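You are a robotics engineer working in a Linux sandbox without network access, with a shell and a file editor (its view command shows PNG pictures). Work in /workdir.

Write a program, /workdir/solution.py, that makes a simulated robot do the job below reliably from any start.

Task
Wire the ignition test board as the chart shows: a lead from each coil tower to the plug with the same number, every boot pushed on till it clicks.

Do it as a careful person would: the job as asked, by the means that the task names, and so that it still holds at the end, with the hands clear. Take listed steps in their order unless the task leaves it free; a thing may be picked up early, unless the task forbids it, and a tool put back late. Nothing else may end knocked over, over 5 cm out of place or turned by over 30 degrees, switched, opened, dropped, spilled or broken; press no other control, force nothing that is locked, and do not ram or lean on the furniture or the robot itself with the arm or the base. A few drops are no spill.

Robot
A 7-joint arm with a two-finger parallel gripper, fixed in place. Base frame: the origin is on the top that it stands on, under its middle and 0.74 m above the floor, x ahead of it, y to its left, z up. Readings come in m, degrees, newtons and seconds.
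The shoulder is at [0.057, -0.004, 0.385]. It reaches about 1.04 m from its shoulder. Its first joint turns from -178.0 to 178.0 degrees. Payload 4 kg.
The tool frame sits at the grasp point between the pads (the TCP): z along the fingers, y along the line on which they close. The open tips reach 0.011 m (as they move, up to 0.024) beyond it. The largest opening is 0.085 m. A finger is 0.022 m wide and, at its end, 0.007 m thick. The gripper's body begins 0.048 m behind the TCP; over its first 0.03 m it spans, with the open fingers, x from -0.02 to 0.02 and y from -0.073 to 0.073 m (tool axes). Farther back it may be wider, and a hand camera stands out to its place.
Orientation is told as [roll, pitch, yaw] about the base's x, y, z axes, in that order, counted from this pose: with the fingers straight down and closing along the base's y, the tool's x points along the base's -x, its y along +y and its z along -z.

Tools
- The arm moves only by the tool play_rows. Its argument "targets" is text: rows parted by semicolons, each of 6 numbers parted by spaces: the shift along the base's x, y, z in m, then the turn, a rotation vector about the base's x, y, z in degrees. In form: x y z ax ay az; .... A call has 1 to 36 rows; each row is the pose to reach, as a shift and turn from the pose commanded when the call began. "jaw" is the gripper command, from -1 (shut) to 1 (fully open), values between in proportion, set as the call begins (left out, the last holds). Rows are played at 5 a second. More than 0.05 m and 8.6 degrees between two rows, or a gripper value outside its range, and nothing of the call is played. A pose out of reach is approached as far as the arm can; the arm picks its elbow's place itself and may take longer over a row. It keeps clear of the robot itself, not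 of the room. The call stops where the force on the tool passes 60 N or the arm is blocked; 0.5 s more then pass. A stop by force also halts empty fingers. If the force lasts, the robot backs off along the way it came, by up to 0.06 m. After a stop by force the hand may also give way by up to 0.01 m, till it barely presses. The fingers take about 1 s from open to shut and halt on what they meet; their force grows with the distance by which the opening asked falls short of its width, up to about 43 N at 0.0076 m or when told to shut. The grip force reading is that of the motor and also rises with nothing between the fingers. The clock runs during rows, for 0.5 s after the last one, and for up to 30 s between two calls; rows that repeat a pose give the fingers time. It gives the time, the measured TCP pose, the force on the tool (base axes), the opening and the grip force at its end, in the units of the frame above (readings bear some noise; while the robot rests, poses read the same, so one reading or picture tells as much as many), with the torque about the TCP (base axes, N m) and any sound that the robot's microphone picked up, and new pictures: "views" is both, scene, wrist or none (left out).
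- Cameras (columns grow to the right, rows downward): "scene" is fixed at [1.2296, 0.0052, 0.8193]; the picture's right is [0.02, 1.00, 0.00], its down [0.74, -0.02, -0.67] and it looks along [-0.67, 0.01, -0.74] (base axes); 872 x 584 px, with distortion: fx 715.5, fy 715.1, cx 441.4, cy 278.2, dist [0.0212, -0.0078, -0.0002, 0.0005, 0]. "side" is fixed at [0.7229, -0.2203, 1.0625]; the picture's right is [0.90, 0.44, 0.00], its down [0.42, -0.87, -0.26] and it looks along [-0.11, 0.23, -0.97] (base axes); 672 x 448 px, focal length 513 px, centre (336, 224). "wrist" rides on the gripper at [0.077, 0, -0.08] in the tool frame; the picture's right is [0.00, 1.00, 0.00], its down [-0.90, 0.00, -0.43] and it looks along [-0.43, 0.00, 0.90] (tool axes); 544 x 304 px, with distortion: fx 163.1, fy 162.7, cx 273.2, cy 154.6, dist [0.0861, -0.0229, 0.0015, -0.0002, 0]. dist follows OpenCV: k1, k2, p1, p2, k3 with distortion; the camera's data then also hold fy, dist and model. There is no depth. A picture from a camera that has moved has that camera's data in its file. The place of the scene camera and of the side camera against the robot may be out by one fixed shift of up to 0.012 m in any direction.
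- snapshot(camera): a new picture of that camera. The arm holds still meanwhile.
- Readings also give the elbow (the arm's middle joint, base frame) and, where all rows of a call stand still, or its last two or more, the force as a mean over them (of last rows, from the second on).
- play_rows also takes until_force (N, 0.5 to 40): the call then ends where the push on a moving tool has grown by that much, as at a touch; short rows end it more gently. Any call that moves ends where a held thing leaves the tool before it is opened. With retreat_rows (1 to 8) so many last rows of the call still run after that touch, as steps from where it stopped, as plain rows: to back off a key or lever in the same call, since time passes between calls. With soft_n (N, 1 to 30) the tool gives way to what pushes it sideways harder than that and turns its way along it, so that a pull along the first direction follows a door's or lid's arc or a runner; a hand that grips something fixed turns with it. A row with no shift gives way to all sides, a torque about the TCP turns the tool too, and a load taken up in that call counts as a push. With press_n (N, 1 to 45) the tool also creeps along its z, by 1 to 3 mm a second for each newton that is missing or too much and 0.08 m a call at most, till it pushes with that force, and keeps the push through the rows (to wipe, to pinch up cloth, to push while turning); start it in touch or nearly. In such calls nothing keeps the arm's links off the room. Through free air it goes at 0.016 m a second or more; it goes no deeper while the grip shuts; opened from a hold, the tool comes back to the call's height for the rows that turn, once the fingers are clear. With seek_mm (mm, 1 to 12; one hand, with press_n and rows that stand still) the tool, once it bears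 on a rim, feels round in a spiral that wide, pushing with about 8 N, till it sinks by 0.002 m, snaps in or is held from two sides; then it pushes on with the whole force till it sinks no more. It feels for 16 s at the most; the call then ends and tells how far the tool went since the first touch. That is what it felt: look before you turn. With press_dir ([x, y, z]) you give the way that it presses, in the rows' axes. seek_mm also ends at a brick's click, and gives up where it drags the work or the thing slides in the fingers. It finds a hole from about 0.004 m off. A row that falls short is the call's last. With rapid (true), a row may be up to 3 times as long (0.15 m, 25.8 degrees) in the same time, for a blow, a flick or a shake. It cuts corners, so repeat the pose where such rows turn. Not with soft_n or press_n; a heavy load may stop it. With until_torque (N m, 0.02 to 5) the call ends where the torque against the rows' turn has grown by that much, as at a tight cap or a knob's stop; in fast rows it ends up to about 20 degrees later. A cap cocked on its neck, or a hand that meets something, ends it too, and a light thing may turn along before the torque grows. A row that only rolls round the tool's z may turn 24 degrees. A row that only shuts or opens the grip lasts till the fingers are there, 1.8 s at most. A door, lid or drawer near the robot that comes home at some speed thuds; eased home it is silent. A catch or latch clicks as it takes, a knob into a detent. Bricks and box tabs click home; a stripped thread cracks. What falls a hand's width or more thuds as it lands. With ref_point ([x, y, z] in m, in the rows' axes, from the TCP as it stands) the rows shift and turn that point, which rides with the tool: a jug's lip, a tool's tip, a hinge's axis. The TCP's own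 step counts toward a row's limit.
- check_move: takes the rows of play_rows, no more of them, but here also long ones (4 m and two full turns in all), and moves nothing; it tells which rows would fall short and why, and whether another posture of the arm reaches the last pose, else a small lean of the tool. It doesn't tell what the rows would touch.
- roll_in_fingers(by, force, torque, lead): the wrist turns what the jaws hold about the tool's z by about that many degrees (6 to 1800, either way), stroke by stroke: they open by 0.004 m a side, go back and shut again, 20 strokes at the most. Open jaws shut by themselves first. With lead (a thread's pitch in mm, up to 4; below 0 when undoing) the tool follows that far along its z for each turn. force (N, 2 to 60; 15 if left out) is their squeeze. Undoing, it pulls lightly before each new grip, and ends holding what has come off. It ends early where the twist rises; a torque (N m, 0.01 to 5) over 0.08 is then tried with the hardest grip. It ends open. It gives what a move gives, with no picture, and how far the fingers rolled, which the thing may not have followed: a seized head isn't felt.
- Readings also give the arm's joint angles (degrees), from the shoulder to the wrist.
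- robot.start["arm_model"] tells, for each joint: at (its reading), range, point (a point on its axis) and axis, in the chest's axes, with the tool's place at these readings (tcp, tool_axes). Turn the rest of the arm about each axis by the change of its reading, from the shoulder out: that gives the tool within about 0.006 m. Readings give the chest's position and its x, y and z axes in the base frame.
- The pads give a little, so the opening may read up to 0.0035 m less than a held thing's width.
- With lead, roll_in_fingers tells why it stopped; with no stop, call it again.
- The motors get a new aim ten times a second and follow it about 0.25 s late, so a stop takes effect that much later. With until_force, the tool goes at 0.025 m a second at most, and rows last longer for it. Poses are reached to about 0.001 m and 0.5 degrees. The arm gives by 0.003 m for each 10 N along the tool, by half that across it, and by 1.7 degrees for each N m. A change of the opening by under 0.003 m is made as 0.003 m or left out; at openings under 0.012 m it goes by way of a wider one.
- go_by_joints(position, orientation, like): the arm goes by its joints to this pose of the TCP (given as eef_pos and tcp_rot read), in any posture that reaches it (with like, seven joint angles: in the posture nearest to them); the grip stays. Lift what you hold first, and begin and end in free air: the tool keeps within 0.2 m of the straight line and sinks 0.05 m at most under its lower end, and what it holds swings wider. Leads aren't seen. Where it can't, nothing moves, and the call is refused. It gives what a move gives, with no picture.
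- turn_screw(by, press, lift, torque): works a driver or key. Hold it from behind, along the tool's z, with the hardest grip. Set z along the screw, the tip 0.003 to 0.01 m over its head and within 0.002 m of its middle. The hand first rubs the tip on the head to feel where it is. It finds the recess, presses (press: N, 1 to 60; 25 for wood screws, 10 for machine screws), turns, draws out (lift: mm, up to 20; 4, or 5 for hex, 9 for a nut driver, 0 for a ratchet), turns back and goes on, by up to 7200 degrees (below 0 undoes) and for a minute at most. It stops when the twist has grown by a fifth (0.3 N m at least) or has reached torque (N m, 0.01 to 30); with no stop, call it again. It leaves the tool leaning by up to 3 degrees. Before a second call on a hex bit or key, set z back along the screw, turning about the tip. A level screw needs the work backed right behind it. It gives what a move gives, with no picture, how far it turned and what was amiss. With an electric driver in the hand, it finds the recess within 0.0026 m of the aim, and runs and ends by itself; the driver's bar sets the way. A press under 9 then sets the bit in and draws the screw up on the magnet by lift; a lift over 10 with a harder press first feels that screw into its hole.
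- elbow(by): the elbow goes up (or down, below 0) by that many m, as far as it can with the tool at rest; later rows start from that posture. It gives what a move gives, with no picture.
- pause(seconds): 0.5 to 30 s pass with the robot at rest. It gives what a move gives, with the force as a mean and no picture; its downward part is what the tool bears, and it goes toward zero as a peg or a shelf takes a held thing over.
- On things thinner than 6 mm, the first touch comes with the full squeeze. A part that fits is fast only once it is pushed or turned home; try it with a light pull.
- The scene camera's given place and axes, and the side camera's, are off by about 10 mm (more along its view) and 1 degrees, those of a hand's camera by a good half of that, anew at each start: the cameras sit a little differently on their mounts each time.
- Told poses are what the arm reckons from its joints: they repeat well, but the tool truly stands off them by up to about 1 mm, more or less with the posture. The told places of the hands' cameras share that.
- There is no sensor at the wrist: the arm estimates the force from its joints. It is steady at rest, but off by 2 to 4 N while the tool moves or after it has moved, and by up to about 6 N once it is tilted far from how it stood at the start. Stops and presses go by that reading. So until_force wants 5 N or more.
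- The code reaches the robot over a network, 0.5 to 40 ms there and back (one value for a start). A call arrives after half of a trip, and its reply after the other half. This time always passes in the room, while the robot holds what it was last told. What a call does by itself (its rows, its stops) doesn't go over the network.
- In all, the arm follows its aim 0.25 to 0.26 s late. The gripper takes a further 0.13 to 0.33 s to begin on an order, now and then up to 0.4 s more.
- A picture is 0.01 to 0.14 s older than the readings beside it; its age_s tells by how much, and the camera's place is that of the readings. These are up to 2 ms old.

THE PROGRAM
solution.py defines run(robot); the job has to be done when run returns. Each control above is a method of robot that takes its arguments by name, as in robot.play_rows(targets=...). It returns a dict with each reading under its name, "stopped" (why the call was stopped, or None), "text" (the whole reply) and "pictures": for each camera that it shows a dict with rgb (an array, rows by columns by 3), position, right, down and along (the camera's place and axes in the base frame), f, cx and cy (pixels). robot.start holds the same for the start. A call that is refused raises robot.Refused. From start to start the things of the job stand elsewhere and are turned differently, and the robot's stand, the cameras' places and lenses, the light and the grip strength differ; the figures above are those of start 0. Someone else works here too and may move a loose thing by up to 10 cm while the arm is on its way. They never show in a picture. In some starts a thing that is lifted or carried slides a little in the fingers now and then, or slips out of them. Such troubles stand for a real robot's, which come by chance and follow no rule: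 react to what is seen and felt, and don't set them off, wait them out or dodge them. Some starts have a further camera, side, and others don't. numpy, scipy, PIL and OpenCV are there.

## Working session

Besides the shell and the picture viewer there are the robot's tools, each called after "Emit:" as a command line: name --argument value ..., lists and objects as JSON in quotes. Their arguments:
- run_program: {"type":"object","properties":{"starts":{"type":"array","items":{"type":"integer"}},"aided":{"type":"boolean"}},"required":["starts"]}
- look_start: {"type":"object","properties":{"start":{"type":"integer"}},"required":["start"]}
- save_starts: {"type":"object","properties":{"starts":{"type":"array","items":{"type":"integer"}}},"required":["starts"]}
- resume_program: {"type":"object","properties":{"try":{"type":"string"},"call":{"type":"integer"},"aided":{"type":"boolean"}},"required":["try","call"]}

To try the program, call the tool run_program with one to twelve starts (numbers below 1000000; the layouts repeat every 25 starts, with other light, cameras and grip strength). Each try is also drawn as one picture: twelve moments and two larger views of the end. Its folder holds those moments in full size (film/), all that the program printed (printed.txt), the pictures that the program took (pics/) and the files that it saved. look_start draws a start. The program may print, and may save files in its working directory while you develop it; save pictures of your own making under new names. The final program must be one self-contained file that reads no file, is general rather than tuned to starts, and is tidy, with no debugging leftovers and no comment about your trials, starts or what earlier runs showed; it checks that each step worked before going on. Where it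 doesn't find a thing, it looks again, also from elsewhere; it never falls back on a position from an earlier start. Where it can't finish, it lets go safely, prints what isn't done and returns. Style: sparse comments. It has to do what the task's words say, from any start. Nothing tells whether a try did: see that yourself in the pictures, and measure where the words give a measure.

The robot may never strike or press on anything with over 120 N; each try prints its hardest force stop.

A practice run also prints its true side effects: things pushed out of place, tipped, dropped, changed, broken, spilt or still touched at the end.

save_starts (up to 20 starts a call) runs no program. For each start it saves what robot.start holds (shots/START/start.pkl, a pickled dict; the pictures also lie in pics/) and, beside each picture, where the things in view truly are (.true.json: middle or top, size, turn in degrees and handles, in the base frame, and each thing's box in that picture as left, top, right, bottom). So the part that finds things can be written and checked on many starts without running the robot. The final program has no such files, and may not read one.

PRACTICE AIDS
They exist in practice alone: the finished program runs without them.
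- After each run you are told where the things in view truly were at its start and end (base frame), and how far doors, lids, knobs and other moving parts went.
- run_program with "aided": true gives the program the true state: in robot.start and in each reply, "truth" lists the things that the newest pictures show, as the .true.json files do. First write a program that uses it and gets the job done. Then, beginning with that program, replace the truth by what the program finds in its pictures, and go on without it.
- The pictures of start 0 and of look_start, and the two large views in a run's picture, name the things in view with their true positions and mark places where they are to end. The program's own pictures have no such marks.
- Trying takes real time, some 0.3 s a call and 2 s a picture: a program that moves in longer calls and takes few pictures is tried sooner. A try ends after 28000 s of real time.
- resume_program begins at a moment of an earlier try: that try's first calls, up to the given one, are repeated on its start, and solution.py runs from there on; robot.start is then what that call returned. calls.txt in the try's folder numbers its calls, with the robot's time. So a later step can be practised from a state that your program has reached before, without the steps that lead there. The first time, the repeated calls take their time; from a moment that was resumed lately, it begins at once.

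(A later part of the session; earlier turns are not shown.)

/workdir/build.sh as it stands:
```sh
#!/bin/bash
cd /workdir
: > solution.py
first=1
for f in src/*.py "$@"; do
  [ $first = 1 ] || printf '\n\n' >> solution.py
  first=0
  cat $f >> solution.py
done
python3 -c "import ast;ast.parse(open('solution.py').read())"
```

View /workdir/runs/009_start17/film.png

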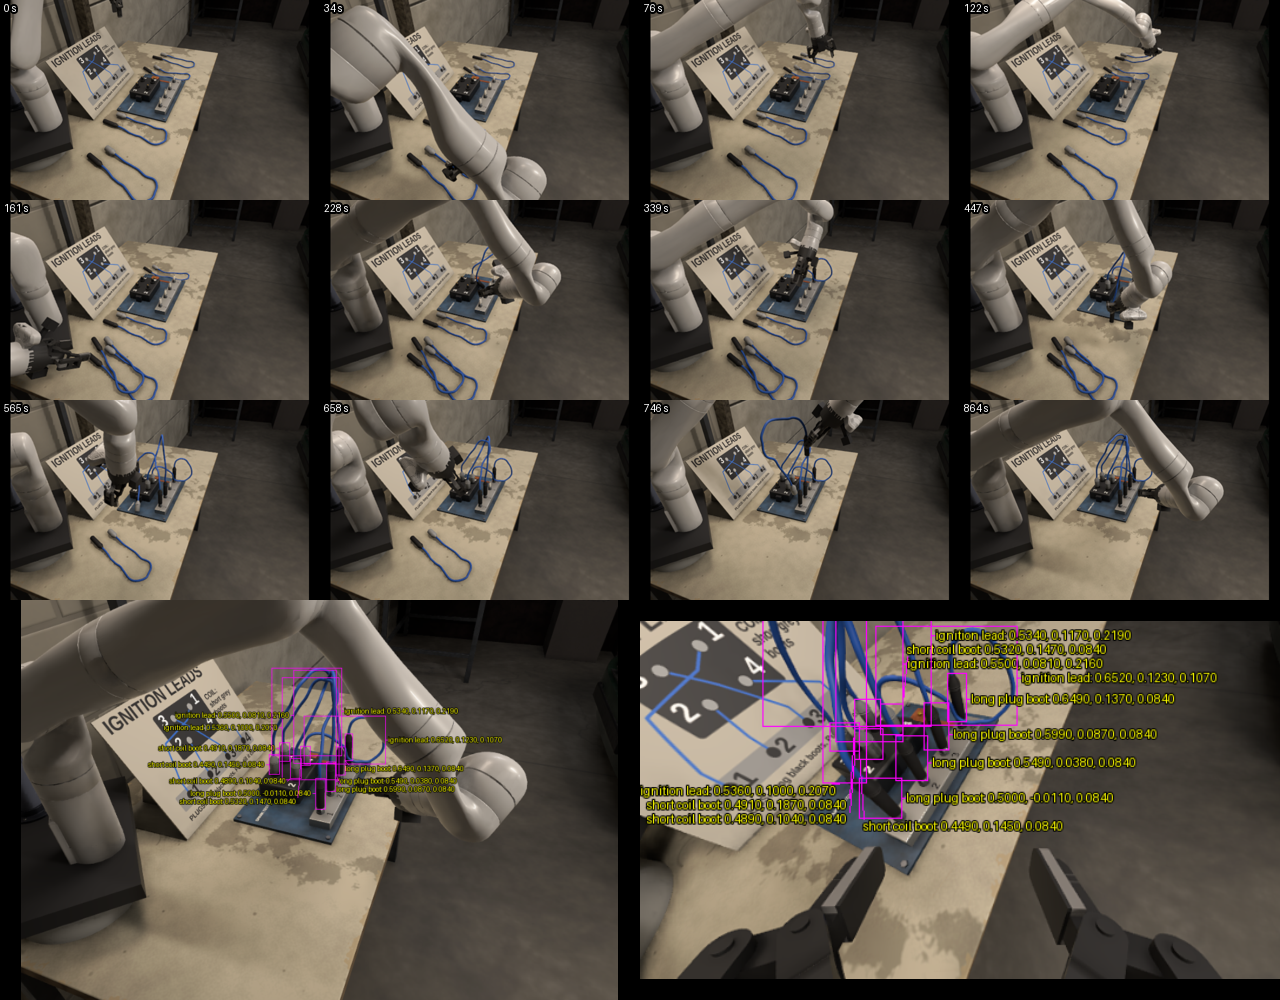

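```bash
cd /workdir && cp -r src bak/src_009
cat > dev/show.sh <<'E'
#!/bin/bash
# show.sh RUN [first last]: compact log
grep -v -E 'go_by_joints  None|fit -> |move_by_cable -> True' /workdir/runs/$1/log.txt | sed -E "s/ q \[[^]]*\]//; s/'targets': //; s/play_rows //; s/stopped in row ([0-9]+): the force on the tool changed b?y?/F\1/; s/'until_force': /uf/; s/t([0-9]+)\/[0-9]+\/[0-9]+/t\1/; s/  +/ /g; s/\[ /[/g; s/0\.([0-9][0-9])[0-9]([] ])/.\1\2/g; s/'heard: //; s/setbacks /sb/" | awk -v a=${2:-0} -v b=${3:-99999} '{ if (match($0,/#[0-9]+/)) n=substr($0,RSTART+1,RLENGTH-1)+0; if (n>=a && n<=b) print }' | cut -c1-${W:-170}
E
chmod +x dev/show.sh; dev/show.sh 009_start8 0 420
```

```text
look 1 #30 t40 n6: b[24 4 1]1.11P b[35 0 1]1.10P g[30 2 1]0.83P g[41 -2 1]0.75P
look 2 #43 t62 n6: b[-41 7 1]1.15P b[-30 2 1]1.12P g[-23 1 1]0.83P g[-35 6 1]0.83P b[24 4 1]1.11P b[35 0 1]1.10P g[30 2 1]0.83P g[41 -2 1]0.75P
start_lead 2 #43 t62 sb0
 plan_pick g[-23 1 1] -> (1.07 G 9)
park b[-41 7 1] #43 t62 sb0
look 3 #54 t82 n5: b[-30 2 1]1.12 g[-35 6 1]0.70P b[-41 7 1]1.15P b[24 4 1]1.11P b[35 0 1]1.10P g[30 2 1]0.83P g[41 -2 1]0.75P
 plan_cable_pick -> (G 16 0.25)
 take cost 0.62 at [-34 -16 3] z[-.29 -.11 -0.95 ] y[-.36 .93 0. ] place 10 shape 8
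 take -> True #60 t97 w 0.0064
 plan_laying -> (<49> 1)
 way carry -> True [-34 -16 10] [-31 -16 36] [-12 -16 44] [7 -15 44] [26 -15 44] [45 -14 42] [48 -14 36] w 0.0059 #64 t114
look 4 #84 t149 n6: b[35 -2 1]1.14P b[24 4 1]1.08P b[45 -17 1]1.06P g[30 2 1]0.85P g[40 -22 1]0.83P g[40 -2 1]0.77P b[-30 2 1]1.12
start_lead 2 #84 t149 sb0
 plan_pick b[-30 2 1] -> (2.84 G 33)
look 5 #92 t166 n4: b[-30 2 1]1.13P g[-23 1 1]0.82P b[35 -2 1]1.14P b[24 4 1]1.08P b[45 -17 1]1.06P g[30 2 1]0.85P g[40 -22 1]0.83P g[40 -2 1]0.77P
fit b[-30 2 1] (black 2) #92 t166 sb0
 plan_pick b[-30 2 1] -> (5.15 G 6)
 take cost 1.35 at [-30 2 3] z[-.04 .24 -.96] y[.98 .16 -.00] place 1 shape 0
 take -> True #100 t184 w 0.0132
 plan_first_carry -> (<49> [32 -1 21] 6.07 [23 -5 0])
 way carry -> True [-30 2 10] [-27 1 25] [-13 1 30] [1 0 30] [16 0 30] [30 -1 33] [32 -1 34] w 0.0132 #103 t194
 push_on hand z[-.52 .81 -.25] bend[-.83 -.54 0. ]
 ! 108 {19, uf20} F17 [] [0.5319, -0.0692, 0.0913] [1.2, -0.4, -3.0] 0.0188
 ! 109 {9, uf30} F9 [snap'] [0.532, -0.0682, .08] [2.2, -1.9, -2.4] 0.0188
 push_on -> True #109 t209 w 0.0188
look 6 #126 t235 n6: b[24 4 1]1.03P g[9 -1 6]0.94S g[30 2 1]0.86P b[8 -2 4]0.66 b[-1 -2 7]0.66 b[35 -2 1]1.14P b[45 -17 1]1.06P g[40 -22 1]0.83P g[40 -2 1]0.77P
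finish_lead b[-3 -12 8] (grey 2) #126 t235 sb0
look 7 #134 t247 n4: b[24 4 1]1.12P b[35 -2 1]1.12P g[9 -1 5]0.93S b[45 -17 1]0.91P g[30 2 1]0.76P g[38 -21 3]0.75P g[40 -2 1]0.71P b[-1 -2 7]0.66
fit g[9 -1 5] (grey 2) b[-3 -12 8] #134 t247 sb0
 plan_pick g[9 -1 5] -> (0.69 G 49)
 take cost 0.18 at [9 0 7] z[0.3 -.11 -.94] y[.20 -.96 .18] place 1 shape 3
 take -> True #142 t267 w 0.0148
 plan_second_carry -> (<49> 3.14)
 way carry -> True [9 0 14] [7 -1 20] [5 -1 22] [2 -1 22] [0 -1 22] [-2 -2 20] [-4 -2 15] w 0.0148 #144 t273
 push_on hand z[.49 -.50 -.70] bend[-0.84 -.54 -0. ]
 ! 147 {14, uf20} F14 [snap'] [0.4611, -0.1611, 0.0957] [3.6, -1.4, 1.7] 0.0213
 push_on -> True #147 t277 w 0.0213
look 8 #164 t306 n6: b[24 4 1]0.69P b[35 -2 1]1.12P b[45 -17 1]0.91P g[30 2 1]0.76P g[38 -21 3]0.75P g[40 -2 1]0.71P
start_lead 3 #164 t306 sb0
 plan_pick g[30 2 1] -> (1.73 G 9)
 plan_pick g[38 -21 3] -> (4.68 G 26)
 plan_pick g[40 -2 1] -> (1.90 G 15)
 plan_pick b[24 4 1] -> (1.06 G 41)
 plan_pick b[35 -2 1] -> (1.24 G 37)
 plan_pick b[45 -17 1] -> (1.72 G 40)
look 9 #172 t323 n4: b[45 -17 1]1.05P b[35 -2 1]0.75P g[40 -2 1]0.72P g[30 2 1]0.76P g[38 -21 3]0.75P b[24 4 1]0.69P
fit b[45 -17 1] (black 3) #172 t323 sb0
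 plan_pick b[45 -17 1] -> (4.07 G 11)
 take cost 0.55 at [46 -17 3] z[.18 -.04 -.98] y[.24 .96 -0. ] place 0 shape 6
 take -> True #180 t342 w 0.0132
 plan_first_carry -> (<49> [35 -4 20] 2.72 [25 -6 0])
 way carry -> True [46 -17 10] [44 -15 26] [42 -13 30] [40 -11 30] [38 -9 30] [37 -6 30] [35 -4 33] w 0.0132 #183 t352
 push_on hand z[-.34 .90 -.25] bend[-.93 -.35 0. ]
 ! 188 {19, uf20} F17 [] [0.4853, -0.0221, 0.0793] [3.2, -1.7, -5.6] 0.0188
 ! 189 {9, uf30} F9 [snap'] [0.4855, -0.0217, 0.0755] [0.6, -1.9, 0.6] 0.0188
 push_on -> True #189 t366 w 0.0188
look 10 #209 t402 n6: b[35 -2 1]1.09P b[24 4 1]1.09P g[29 2 1]0.88P g[40 -3 2]0.68P
finish_lead b[3 -12 8] (grey 3) #209 t402 sb0
look 11 #221 t420 n6: b[24 4 1]1.07P g[29 2 1]0.88P b[35 -2 1]1.09P g[40 -3 2]0.68P
look 12 #235 t450 n6: b[24 4 2]0.84P g[-7 -4 24]0.68 b[35 -2 1]1.09P g[29 2 1]0.88P g[40 -3 2]0.68P
look 13 #248 t470 n6: b[35 -2 1]1.13P b[24 4 1]1.13P g[29 2 1]0.85P g[40 -2 1]0.77P g[-7 -4 24]0.68
finish_lead b[3 -12 8] (grey 3) #248 t470 sb1
look 14 #276 t503 n4: g[-1 -11 8]0.69S b[35 -2 1]1.13P b[24 4 1]1.13P g[29 2 1]0.85P g[40 -2 1]0.77P
fit g[-1 -11 8] (grey 3) b[3 -12 8] #276 t503 sb1
 plan_pick g[-1 -11 8] -> (2.12 G 51)
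 take cost 1.31 at [-1 -11 9] z[-0.06 .50 -.85] y[-.09 -0.86 -.50] place 1 shape 4
 take -> False #281 t520 w 0.0375
shift_free_end b[3 -12 8] #281 t520 sb1
 plan_cable_pick -> (G 687 0.34)
 take cost 0.43 at [-4 -14 16] z[-.76 .03 -.64] y[.19 -.93 -.28] place 7 shape 1
 take -> False #289 t536 w 0.0227
 move_by_cable -> False #289 t536 w 0.0227
look 15 #302 t556 n6: g[5 -9 3]0.77S b[35 -2 1]1.13P b[24 4 1]1.13P g[29 2 1]0.85P g[40 -2 1]0.77P
look 16 #314 t575 n6: b[35 -2 1]1.12P b[24 4 1]1.10P g[5 -9 3]0.83S g[29 2 1]0.81P g[40 -2 1]0.73P
finish_lead b[3 -12 8] (grey 3) #314 t575 sb2
look 17 #322 t588 n4: g[5 -9 3]0.78S b[35 -2 1]1.12P b[24 4 1]1.10P g[29 2 1]0.81P g[40 -2 1]0.73P
fit g[5 -9 3] (grey 3) b[3 -12 8] #322 t588 sb2
 plan_pick g[5 -9 3] -> (7.08 G 1)
 take cost 5.04 at [5 -8 5] z[.17 -.07 -.98] y[.67 -.71 .17] place 1 shape 2
 take -> True #331 t612 w 0.014
 plan_second_carry -> (<49> 0.42)
 way carry -> True [5 -8 12] [13 -6 27] [15 -5 32] [14 -3 32] [13 -1 32] [9 0 28] [-1 2 15] w 0.0176 #334 t625
 push_on hand z[-.76 .29 -.57] bend[.54 .83 0. ]
 ! 336 {2} None [] [0.4121, -0.1697, .13] [-2.5, 3.7, 27.1] 0.0185
 ! 337 {14, uf20} F6 [] [0.4138, -0.1692, .12] [0.1, -1.9, -0.7] 0.0
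 push_on -> False #339 t629 w 0.0
look 18 #355 t654 n6: b[24 4 1]1.05P g[29 2 1]0.87P b[35 -2 1]1.12P g[40 -2 1]0.73P
look 19 #367 t673 n6: b[35 -2 1]1.11P b[24 4 1]1.10P g[29 2 1]0.85P g[40 -2 1]0.79P b[8 -4 3]0.72
finish_lead b[3 -12 8] (grey 3) #367 t673 sb3
look 20 #379 t692 n6: b[24 4 1]1.00P g[29 2 1]0.76P b[35 -2 1]1.11P g[40 -2 1]0.79P
shift_free_end b[3 -12 8] #379 t692 sb3
 plan_cable_pick -> (G 174 0.36)
 take cost 0.16 at [3 0 9] z[-.02 .05 -.99] y[-.92 -0.39 .00] place 8 shape 7
 take -> True #386 t715 w 0.0059
 plan_laying -> (<49> 4)
 way carry -> True [3 0 16] [7 -3 25] [11 -5 28] [14 -7 28] [18 -9 28] [22 -12 26] [25 -14 20] w 0.0059 #387 t718
look 21 #406 t751 n6: g[9 -5 3]0.82 b[35 -2 1]1.11P b[24 4 1]1.00P g[40 -2 1]0.79P g[29 2 1]0.76P
look 22 #419 t776 n6: b[35 -2 1]1.13P b[24 4 1]1.10P g[29 2 1]0.84P g[40 -2 1]0.76P g[9 -5 3]0.82
finish_lead b[3 -12 8] (grey 3) #419 t776 sb4
```

View /workdir/runs/009_start8/film.png

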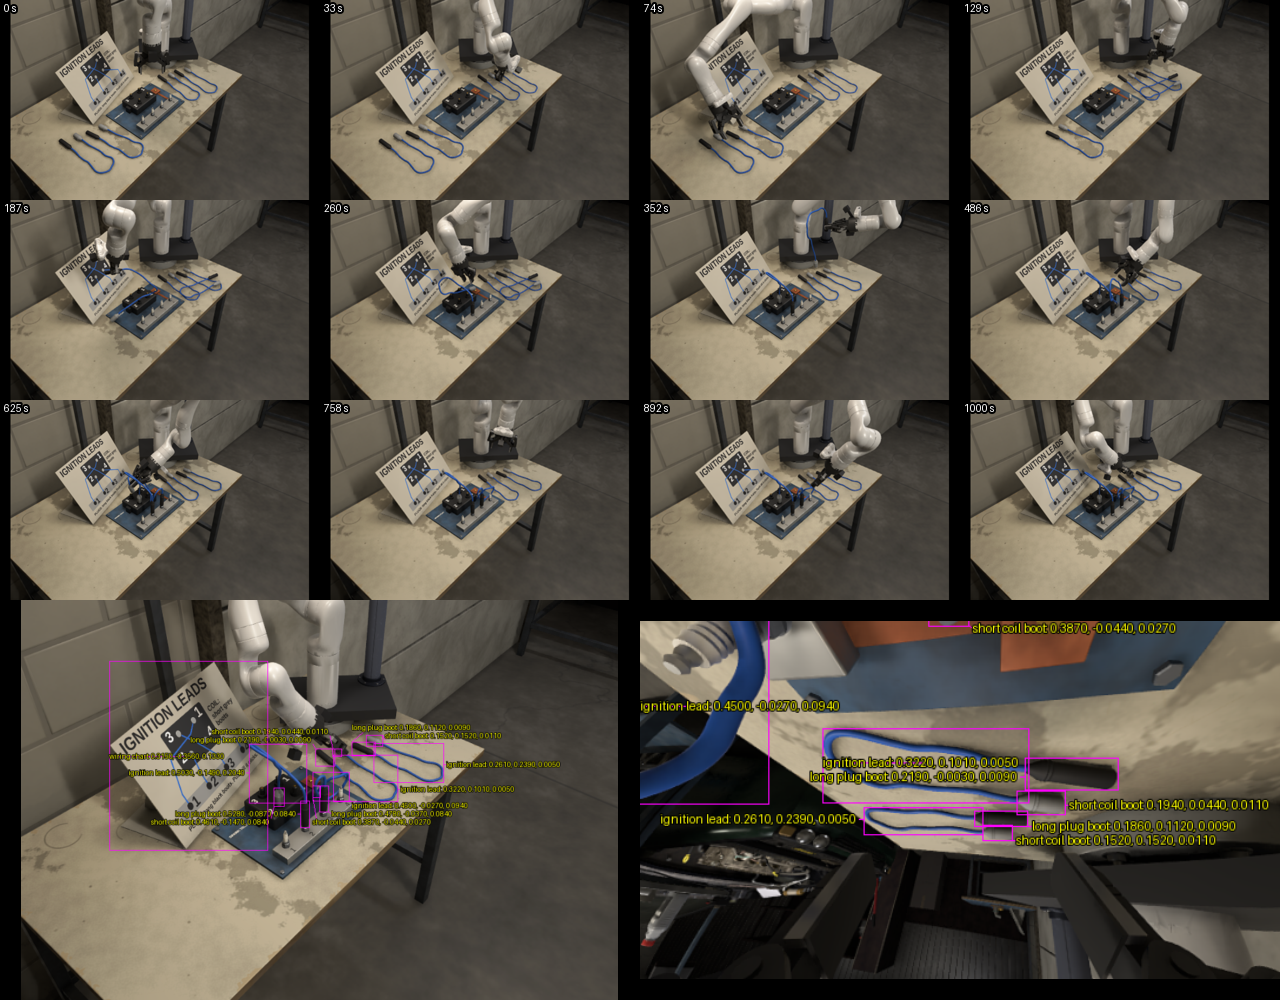

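```bash
cd /workdir; wc -l src/*.py dev/*.py; ls runs | tail -30
```

```text
   147 src/1_geom.py
   211 src/2_arm.py
   174 src/3_board.py
   220 src/4_leads.py
   242 src/5_world.py
   274 src/6_plan.py
   316 src/7_job.py
    45 dev/base0.py
    62 dev/data6.py
    31 dev/e1.py
    44 dev/e2.py
    38 dev/e3.py
    15 dev/e4.py
    26 dev/e5.py
    18 dev/e6.py
    47 dev/fitgeo.py
    77 dev/hooks.py
    36 dev/kin0.py
     4 dev/load.py
    15 dev/mont.py
   139 dev/old_world.py
    15 dev/prof.py
    27 dev/x0.py
  2223 total
002_start8
003_start8
004_start8
005_start8
006_start0
006_start1
006_start12
006_start5
007_start7
007_start8
008_start0
008_start10
008_start7
008_start8
009_start0
009_start12
009_start17
009_start4
009_start7
009_start8
```

```bash
cd /workdir; cat src/1_geom.py src/2_arm.py
```

```text
"""Wires the ignition test board: grey boots on the coil towers, black boots on the plugs."""
import itertools

import cv2
import numpy as np
from scipy import ndimage
from scipy.optimize import least_squares, minimize
from scipy.spatial import cKDTree
from scipy.spatial.transform import Rotation

UP = np.array([0.0, 0.0, 1.0])
TOOL_DOWN = np.diag([-1.0, 1.0, -1.0])

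# Board frame: origin on the bench under the coil's middle, x along the rail, y toward the chart.
TOWERS = np.array([[x, y, 0.078] for y in (0.0285, -0.0285) for x in (-0.03, 0.03)])
PLUGS = np.array([[x, -0.1186, 0.079] for x in (-0.105, -0.035, 0.035, 0.105)])
BRASS = np.vstack([TOWERS, [0.1241, -0.002, 0.0235]])
PLATE = (-0.17, 0.17, -0.167, 0.073, 0.007)
RAIL = (-0.1336, 0.1336, -0.152, -0.1025, 0.03)
COIL = (-0.073, 0.073, -0.052, 0.052, 0.05)
COIL_EARS = (-0.087, 0.087, -0.014, 0.014, 0.042)
BLOCK = (0.104, 0.144, -0.0215, 0.018, 0.0195)
STRAP = (0.118, 0.13, -0.1025, -0.0215, 0.01)
CHART_HALF_WIDTH, CHART_DEPTH, CHART_HEIGHT, CHART_LEAN = 0.21, 0.193, 0.265, np.radians(27)


class Unfinished(Exception):
    """The job cannot be carried on."""


def unit(v):
    v = np.asarray(v, float)
    return v / np.maximum(np.linalg.norm(v, axis=-1, keepdims=True), 1e-12)


def dot(a, b):
    return np.sum(a * b, axis=-1)


def norm(v):
    return np.linalg.norm(v, axis=-1)


def ramp(value, low, high):
    return np.clip((value - low) / (high - low), 0, 1)


def turn(rotvec):
    rotvec = np.asarray(rotvec, float)
    return Rotation.from_rotvec(rotvec.reshape(-1, 3)).as_matrix().reshape(rotvec.shape + (3,))


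def rotvec_of(R):
    return Rotation.from_matrix(R.reshape(-1, 3, 3)).as_rotvec().reshape(R.shape[:-1])


def transposed(R):
    return np.swapaxes(R, -1, -2)


def apply(R, v):
    return (R @ np.asarray(v, float)[..., None])[..., 0]


def frame(z, x):
    z, x = np.broadcast_arrays(unit(z), x)
    x = unit(x - z * dot(z, x)[..., None])
    return np.stack([x, np.cross(z, x), z], axis=-1)


def heading(angle):
    angle = np.asarray(angle, float)
    return np.stack([np.cos(angle), np.sin(angle), np.zeros_like(angle)], axis=-1)


def grid(*axes):
    return np.stack(np.meshgrid(*axes, indexing="ij"), axis=-1).reshape(-1, len(axes))


def sample(image, uv):
    """Bilinear values of an image at any array of pixel positions."""
    flat = np.asarray(uv, np.float32).reshape(-1, 2)
    padded = np.pad(flat, ((0, -len(flat) % 1024 or 1024), (0, 0))).reshape(-1, 1024, 2)
    out = cv2.remap(image, padded, None, cv2.INTER_LINEAR, borderMode=cv2.BORDER_REPLICATE)
    return out.reshape((-1,) + image.shape[2:])[:len(flat)].reshape(uv.shape[:-1] + image.shape[2:])


class Place:
    """A frame on the bench top."""

    def __init__(self, x, y, yaw):
        self.pose = np.array([x, y, yaw], float)
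        self.origin = np.array([x, y, 0.0])
        self.yaw = yaw
        self.R = turn(UP * yaw)

    def to_base(self, points):
        return np.asarray(points, float) @ self.R.T + self.origin

    def to_local(self, points):
        return (np.asarray(points, float) - self.origin) @ self.R


class View:
    """A picture with its camera, optionally corrected for the camera's mounting error."""

    def __init__(self, picture, error=np.zeros(6)):
        self.picture = picture
        self.rgb = picture["rgb"]
        told = frame(picture["along"], np.asarray(picture["right"], float))
        self.position = picture["position"] + told @ error[:3]
        self.R = told @ turn(error[3:])
        self.focal = np.array([picture["f"], picture.get("fy", picture["f"])])
        self.centre = np.array([picture["cx"], picture["cy"]])
        self.dist = np.asarray(picture.get("dist", np.zeros(5)), float)
        self.size = np.array(self.rgb.shape[1::-1])

    def project(self, points):
        """Pixel positions, and whether each lies in the picture."""
        local = (points - self.position) @ self.R
        depth = np.maximum(local[..., 2], 1e-3)
        x, y = local[..., 0] / depth, local[..., 1] / depth
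        r2 = x * x + y * y
        ahead = (local[..., 2] > 0.02) & (r2 < 3.2)
        r2 = np.minimum(r2, 3.2)
        k1, k2, p1, p2, k3 = self.dist
        gain = 1 + r2 * (k1 + r2 * (k2 + r2 * k3))
        u = x * gain + 2 * p1 * x * y + p2 * (r2 + 2 * x * x)
        v = y * gain + 2 * p2 * x * y + p1 * (r2 + 2 * y * y)
        uv = np.clip(np.stack([u, v], axis=-1) * self.focal + self.centre, -5000, 5000)
        return uv, ahead & np.all((uv > 1) & (uv < self.size - 2), axis=-1)

    def sees(self, points):
        return self.project(points)

    def rays(self, uv):
        K = np.array([[self.focal[0], 0, self.centre[0]], [0, self.focal[1], self.centre[1]], [0, 0, 1]])
        flat = np.asarray(uv, float).reshape(-1, 1, 2)
        xy = cv2.undistortPointsIter(flat, K, self.dist, None, None, (3, 30, 1e-6)).reshape(-1, 2)
        return np.column_stack([xy, np.ones(len(xy))]) @ self.R.T

    def on_level(self, uv, z):
        rays = self.rays(uv)
        return self.position + rays * (z - self.position[2]) / np.minimum(rays[:, 2:], -1e-3)

    def log_colour(self, blur):
        return np.log(cv2.GaussianBlur(self.rgb.astype(np.float32), (0, 0), blur) + 10)
CAMERA_AT = np.array([0.077, 0.0, -0.08])
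CAMERA_AXES = np.column_stack([[0, 1, 0], unit([-0.9028, 0, -0.43]), unit([-0.43, 0, 0.9028])])
PAD_HALF_WIDTH = 0.011
FULL_OPENING = 0.085


def tip_reach(opening):
    return np.sqrt(0.0575 ** 2 - (opening / 2 - 0.0057) ** 2) - 0.033


def hand_spheres(opening):
    """Spheres (x, y, z, radius) in the tool frame that cover the hand and wrist."""
    side, tip = opening / 2, tip_reach(opening)
    joint = tip - 0.0445
    crank = np.array([0.058 + 0.1 * side, -0.062 - 0.5 * side])
    knuckle = np.array([side + 0.025, joint - 0.007])
    finger = [(x, side + 0.0035, tip - back, 0.0042) for x in (-0.008, 0.008) for back in (0.003, 0.012, 0.022, 0.032)]
    finger += [(0, side + 0.0035, tip - 0.003, 0.0042), (0, side + 0.009, tip - 0.027, 0.008),
               (0, *(crank + knuckle) / 2, 0.012), (0, *crank, 0.013), (0, 0.04, -0.08, 0.016)]
    for x in (-1, 1):
        finger += [(0.01 * x, side + 0.011, joint, 0.01), (0.005 * x, *knuckle, 0.01),
                   (0.012 * x, 0.7 * side + 0.01, 0.7 * joint - 0.023, 0.009)]
    finger = np.array(finger)
    body = [(0, y, -0.066, 0.02) for y in (-0.018, 0, 0.018)]
    body += [(0, 0, -0.103, 0.04), (0, 0, -0.135, 0.042), (-0.041, 0, -0.087, 0.025), (-0.041, 0, -0.11, 0.025),
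             (0.08, 0, -0.088, 0.022), (0.055, 0, -0.108, 0.014), (0.058, 0.023, -0.155, 0.027),
             (0.058, -0.023, -0.155, 0.027)]
    body += [(0, 0, z, 0.048) for z in (-0.175, -0.22, -0.265, -0.309)]
    return np.vstack([finger, finger * [1, -1, 1, 1], body])


def spheres_at(spheres, position, R):
    return spheres[:, :3] @ transposed(R) + position[..., None, :]


def zyz(R):
    return np.stack([np.arctan2(R[..., 1, 2], R[..., 0, 2]), np.arccos(np.clip(R[..., 2, 2], -1, 1)),
                     np.arctan2(R[..., 2, 1], -R[..., 2, 0])], axis=-1)


def flipped(angles):
    """The other set of z-y-z angles for the same turn."""
    return (angles * [1, -1, 1] + [0, np.pi, 0]) % (2 * np.pi) - np.pi


class Kinematics:
    LINK_RADIUS = 0.05

    def __init__(self, start):
        model = start["arm_model"]
        axes, origin = np.array(start["chest axes"]).T, np.array(start["chest position"])
        self.at = np.radians(model["at"])
        self.low, self.high = np.radians(model["range"]).T
        self.points = np.array(model["point"]) @ axes.T + origin
        self.axes = unit(np.array(model["axis"]) @ axes.T)
        self.tcp = axes @ model["tcp"] + origin
        self.tool = frame(axes @ model["tool_axes"][2], axes @ model["tool_axes"][0])
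        self.cross = np.array([np.cross(np.eye(3), axis) for axis in self.axes])
        tcp, self.tool_at_zero, points, _ = self.forward(np.zeros(7))
        self.shoulder = np.r_[points[0, :2], points[1, 2]]
        self.upper, self.lower, self.hand = np.diff([points[1, 2], points[3, 2], points[5, 2], tcp[2]])

    def forward(self, q):
        """Tool position and axes, and each joint's point and axis."""
        angle = (q - self.at)[..., None, None]
        steps = np.eye(3) + np.sin(angle) * self.cross + (1 - np.cos(angle)) * (self.cross @ self.cross)
        R, shift = np.broadcast_to(np.eye(3), q.shape[:-1] + (3, 3)), 0
        points, axes = [], []
        for i in range(7):
            points.append(R @ self.points[i] + shift)
            axes.append(R @ self.axes[i])
            R = R @ steps[..., i, :, :]
            shift = points[-1] - R @ self.points[i]
        return R @ self.tcp + shift, R @ self.tool, np.stack(points, -2), np.stack(axes, -2)

    def follow(self, q, position, R, rounds=3):
        """The postures nearest to q that reach the poses, and what is left of the error."""
        for step in range(rounds + 1):
            tcp, tool, points, axes = self.forward(q)
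            error = np.concatenate([position - tcp, 0.3 * rotvec_of(R @ transposed(tool))], -1)
            if step == rounds:
                return q, norm(error)
            J = np.concatenate([np.cross(axes, tcp[..., None, :] - points), 0.3 * axes], -1)
            J_inverse = J @ np.linalg.inv(transposed(J) @ J + 1e-4 * np.eye(6))
            inward = 0.15 * (np.maximum(self.low + 0.2 - q, 0) - np.maximum(q - self.high + 0.2, 0))
            change = inward + apply(J_inverse, error - apply(transposed(J), inward))
            change /= np.maximum(1, np.abs(change).max(-1, keepdims=True) / 0.25)
            q = np.clip(q + change, self.low + 0.02, self.high - 0.02)

    def postures(self, position, R):
        """Postures for each pose over a range of elbow places, with their strain; infinite where out of reach."""
        swing = np.radians([0, -12, 12, -25, 25, -40, 40, -55, 55])
        reach = position - self.hand * R[..., 2] - self.shoulder
        length = norm(reach)
        a, b = self.upper, self.lower
        bend = np.arccos(np.clip((length ** 2 - a * a - b * b) / (2 * a * b), -1, 1))
        lean = np.arccos(reach[..., 2] / length) - np.arctan2(b * np.sin(bend), a + b * np.cos(bend))
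        sideways = np.array([0.0, 1.0, 0.0])
        upper = turn(np.arctan2(reach[..., 1], reach[..., 0])[..., None] * UP) @ turn(lean[..., None] * sideways)
        upper = turn(swing[:, None] * unit(reach)[..., None, :]) @ upper[..., None, :, :]
        lower = upper @ turn(bend[..., None] * sideways)[..., None, :, :]
        shoulder = zyz(upper)
        shoulder = np.where(np.abs(shoulder[..., 2:]) > 2.0, flipped(shoulder), shoulder)
        wrist = zyz(transposed(lower) @ (R @ self.tool_at_zero.T)[..., None, :, :])
        wrist = np.where((np.abs(wrist[..., :1]) > 1.7) & (wrist[..., 1:2] < 0.45), flipped(wrist), wrist)
        bends = np.broadcast_to(bend[..., None, None], shoulder.shape[:-1] + (1,))
        q = np.concatenate([shoulder * [1, 1, -1], bends, wrist * [-1, 1, -1]], -1)
        return q, self.strain(q) + 0.4 * swing ** 2

    def strain(self, q):
        """Grows toward the joint limits, the stretched arm and the straight wrist."""
        room = np.minimum(q - self.low, self.high - q)
        room[..., 3::2] = np.minimum(q[..., 3::2] - [0.2, -0.65], room[..., 3::2])
        cost = (np.maximum(0.45 - room, 0) ** 2).sum(-1) * 6 + 0.1 * q[..., 2] ** 2 + 0.03 * q[..., 4] ** 2
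        cost += 0.7 * ramp(q[..., 5], 0.5, 0.1)
        return np.where(room.min(-1) > 0.06, cost, np.inf)

    def link_points(self, q):
        points = self.forward(q)[2]
        share = np.array([0.0, 0.2, 0.4, 0.6, 0.8])[:, None]
        elbow = points[..., 3:4, :]
        return np.concatenate([elbow + share * (points[..., 5:6, :] - elbow),
                               elbow + share[1:3] * (points[..., 1:2, :] - elbow)], -2)


def straight(poses, step=0.03, angle=6.0):
    """Positions and axes in even steps through the given poses, without the first."""
    positions, axes = [], []
    for (p0, R0), (p1, R1) in zip(poses, poses[1:]):
        rotvec = rotvec_of(R1 @ R0.T)
        count = int(max(1, np.ceil(norm(p1 - p0) / step), np.ceil(np.degrees(norm(rotvec)) / angle)))
        share = np.arange(1, count + 1)[:, None] / count
        positions.append(p0 + share * (p1 - p0))
        axes.append(turn(share * rotvec) @ R0)
    return np.concatenate(positions), np.concatenate(axes)


class Arm:
    """Moves the robot and keeps track of the commanded pose."""

    def __init__(self, robot):
        self.robot = robot
        self.kin = Kinematics(robot.start)
        self.clicks = 0
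        self.note(robot.start)

    def note(self, reply):
        self.position = np.array(reply["eef_pos"])
        self.R = Rotation.from_euler("xyz", reply["tcp_rot"], degrees=True).as_matrix() @ TOOL_DOWN
        self.aim = self.position, self.R
        self.q = np.radians(reply["joint angles"])
        self.force = np.array(reply["contact_force"])
        self.opening = reply["grip_width"]
        heard = " ".join(line for line in reply["text"].splitlines() if line.startswith("heard"))
        self.clicks += "snap" in heard or "click" in heard

    def play(self, positions, axes, **options):
        """Plays the poses as rows; False where the arm was stopped or fell short."""
        for first in range(0, len(positions), 36):
            p, R = positions[first:first + 36], axes[first:first + 36]
            rows = np.hstack([p - self.aim[0], np.degrees(rotvec_of(R @ self.aim[1].T))])
            reply = self.robot.play_rows(targets=";".join(" ".join(f"{v:.5f}" for v in row) for row in rows), **options)
            self.note(reply)
            if reply["stopped"] or "out of reach" in reply["text"]:
                return False
            if norm(self.force) > 10:
                self.aim = p[-1], R[-1]
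        return True

    def move(self, position, R=None, step=0.03, angle=6.0, **options):
        return self.play(*straight([self.aim, (position, self.aim[1] if R is None else R)], step, angle), **options)

    def set_opening(self, opening):
        self.play(np.tile(self.aim[0], (6, 1)), np.tile(self.aim[1], (6, 1, 1)),
                  jaw=float(np.clip(2 * opening / FULL_OPENING - 1, -1, 1)))

    def by_joints(self, q):
        position, R = self.kin.forward(q)[:2]
        angles = Rotation.from_matrix(R @ TOOL_DOWN).as_euler("xyz", degrees=True)
        try:
            reply = self.robot.go_by_joints(position=position.tolist(), orientation=angles.tolist(),
                                            like=np.degrees(q).tolist())
        except self.robot.Refused:
            return False
        self.note(reply)
        return not reply["stopped"]

    def run(self, way, step=0.045, angle=8.0):
        """Follows a line of postures, and goes back along it where something holds the hand."""
        fine = np.concatenate([np.linspace(a, b, 8, endpoint=False) for a, b in zip(way, way[1:])] + [way[-1:]])
        positions, axes = self.kin.forward(fine)[:2]
        effort = np.maximum(norm(np.diff(positions, axis=0)) / step,
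                            np.degrees(norm(rotvec_of(axes[1:] @ transposed(axes[:-1])))) / angle)
        effort = np.r_[0, np.cumsum(effort)] / 0.85
        marks = np.searchsorted(effort, np.linspace(0, effort[-1], int(effort[-1]) + 2) - 1e-9)
        poses = list(zip(positions[marks], axes[marks]))
        done = 0
        for part in np.array_split(np.arange(1, len(marks)), len(marks) // 22 + 1):
            moved = self.play(*straight([self.aim] + [poses[i] for i in part], 0.048, 8.4))
            if norm(self.force) > 18:
                done += np.argmin(norm(positions[marks[part]] - self.position))
                self.play(*straight([self.aim] + poses[done::-1], 0.03, 6))
                return False
            done = part[-1]
            drifted = np.abs(self.q - fine[marks[done]]).max() > 0.6
            if not moved or (drifted and not self.by_joints(fine[marks[done]])):
                return False
        return norm(self.position - positions[-1]) < 0.012

    def snapshot(self, camera):
        return self.robot.snapshot(camera=camera)["pictures"][camera]
```

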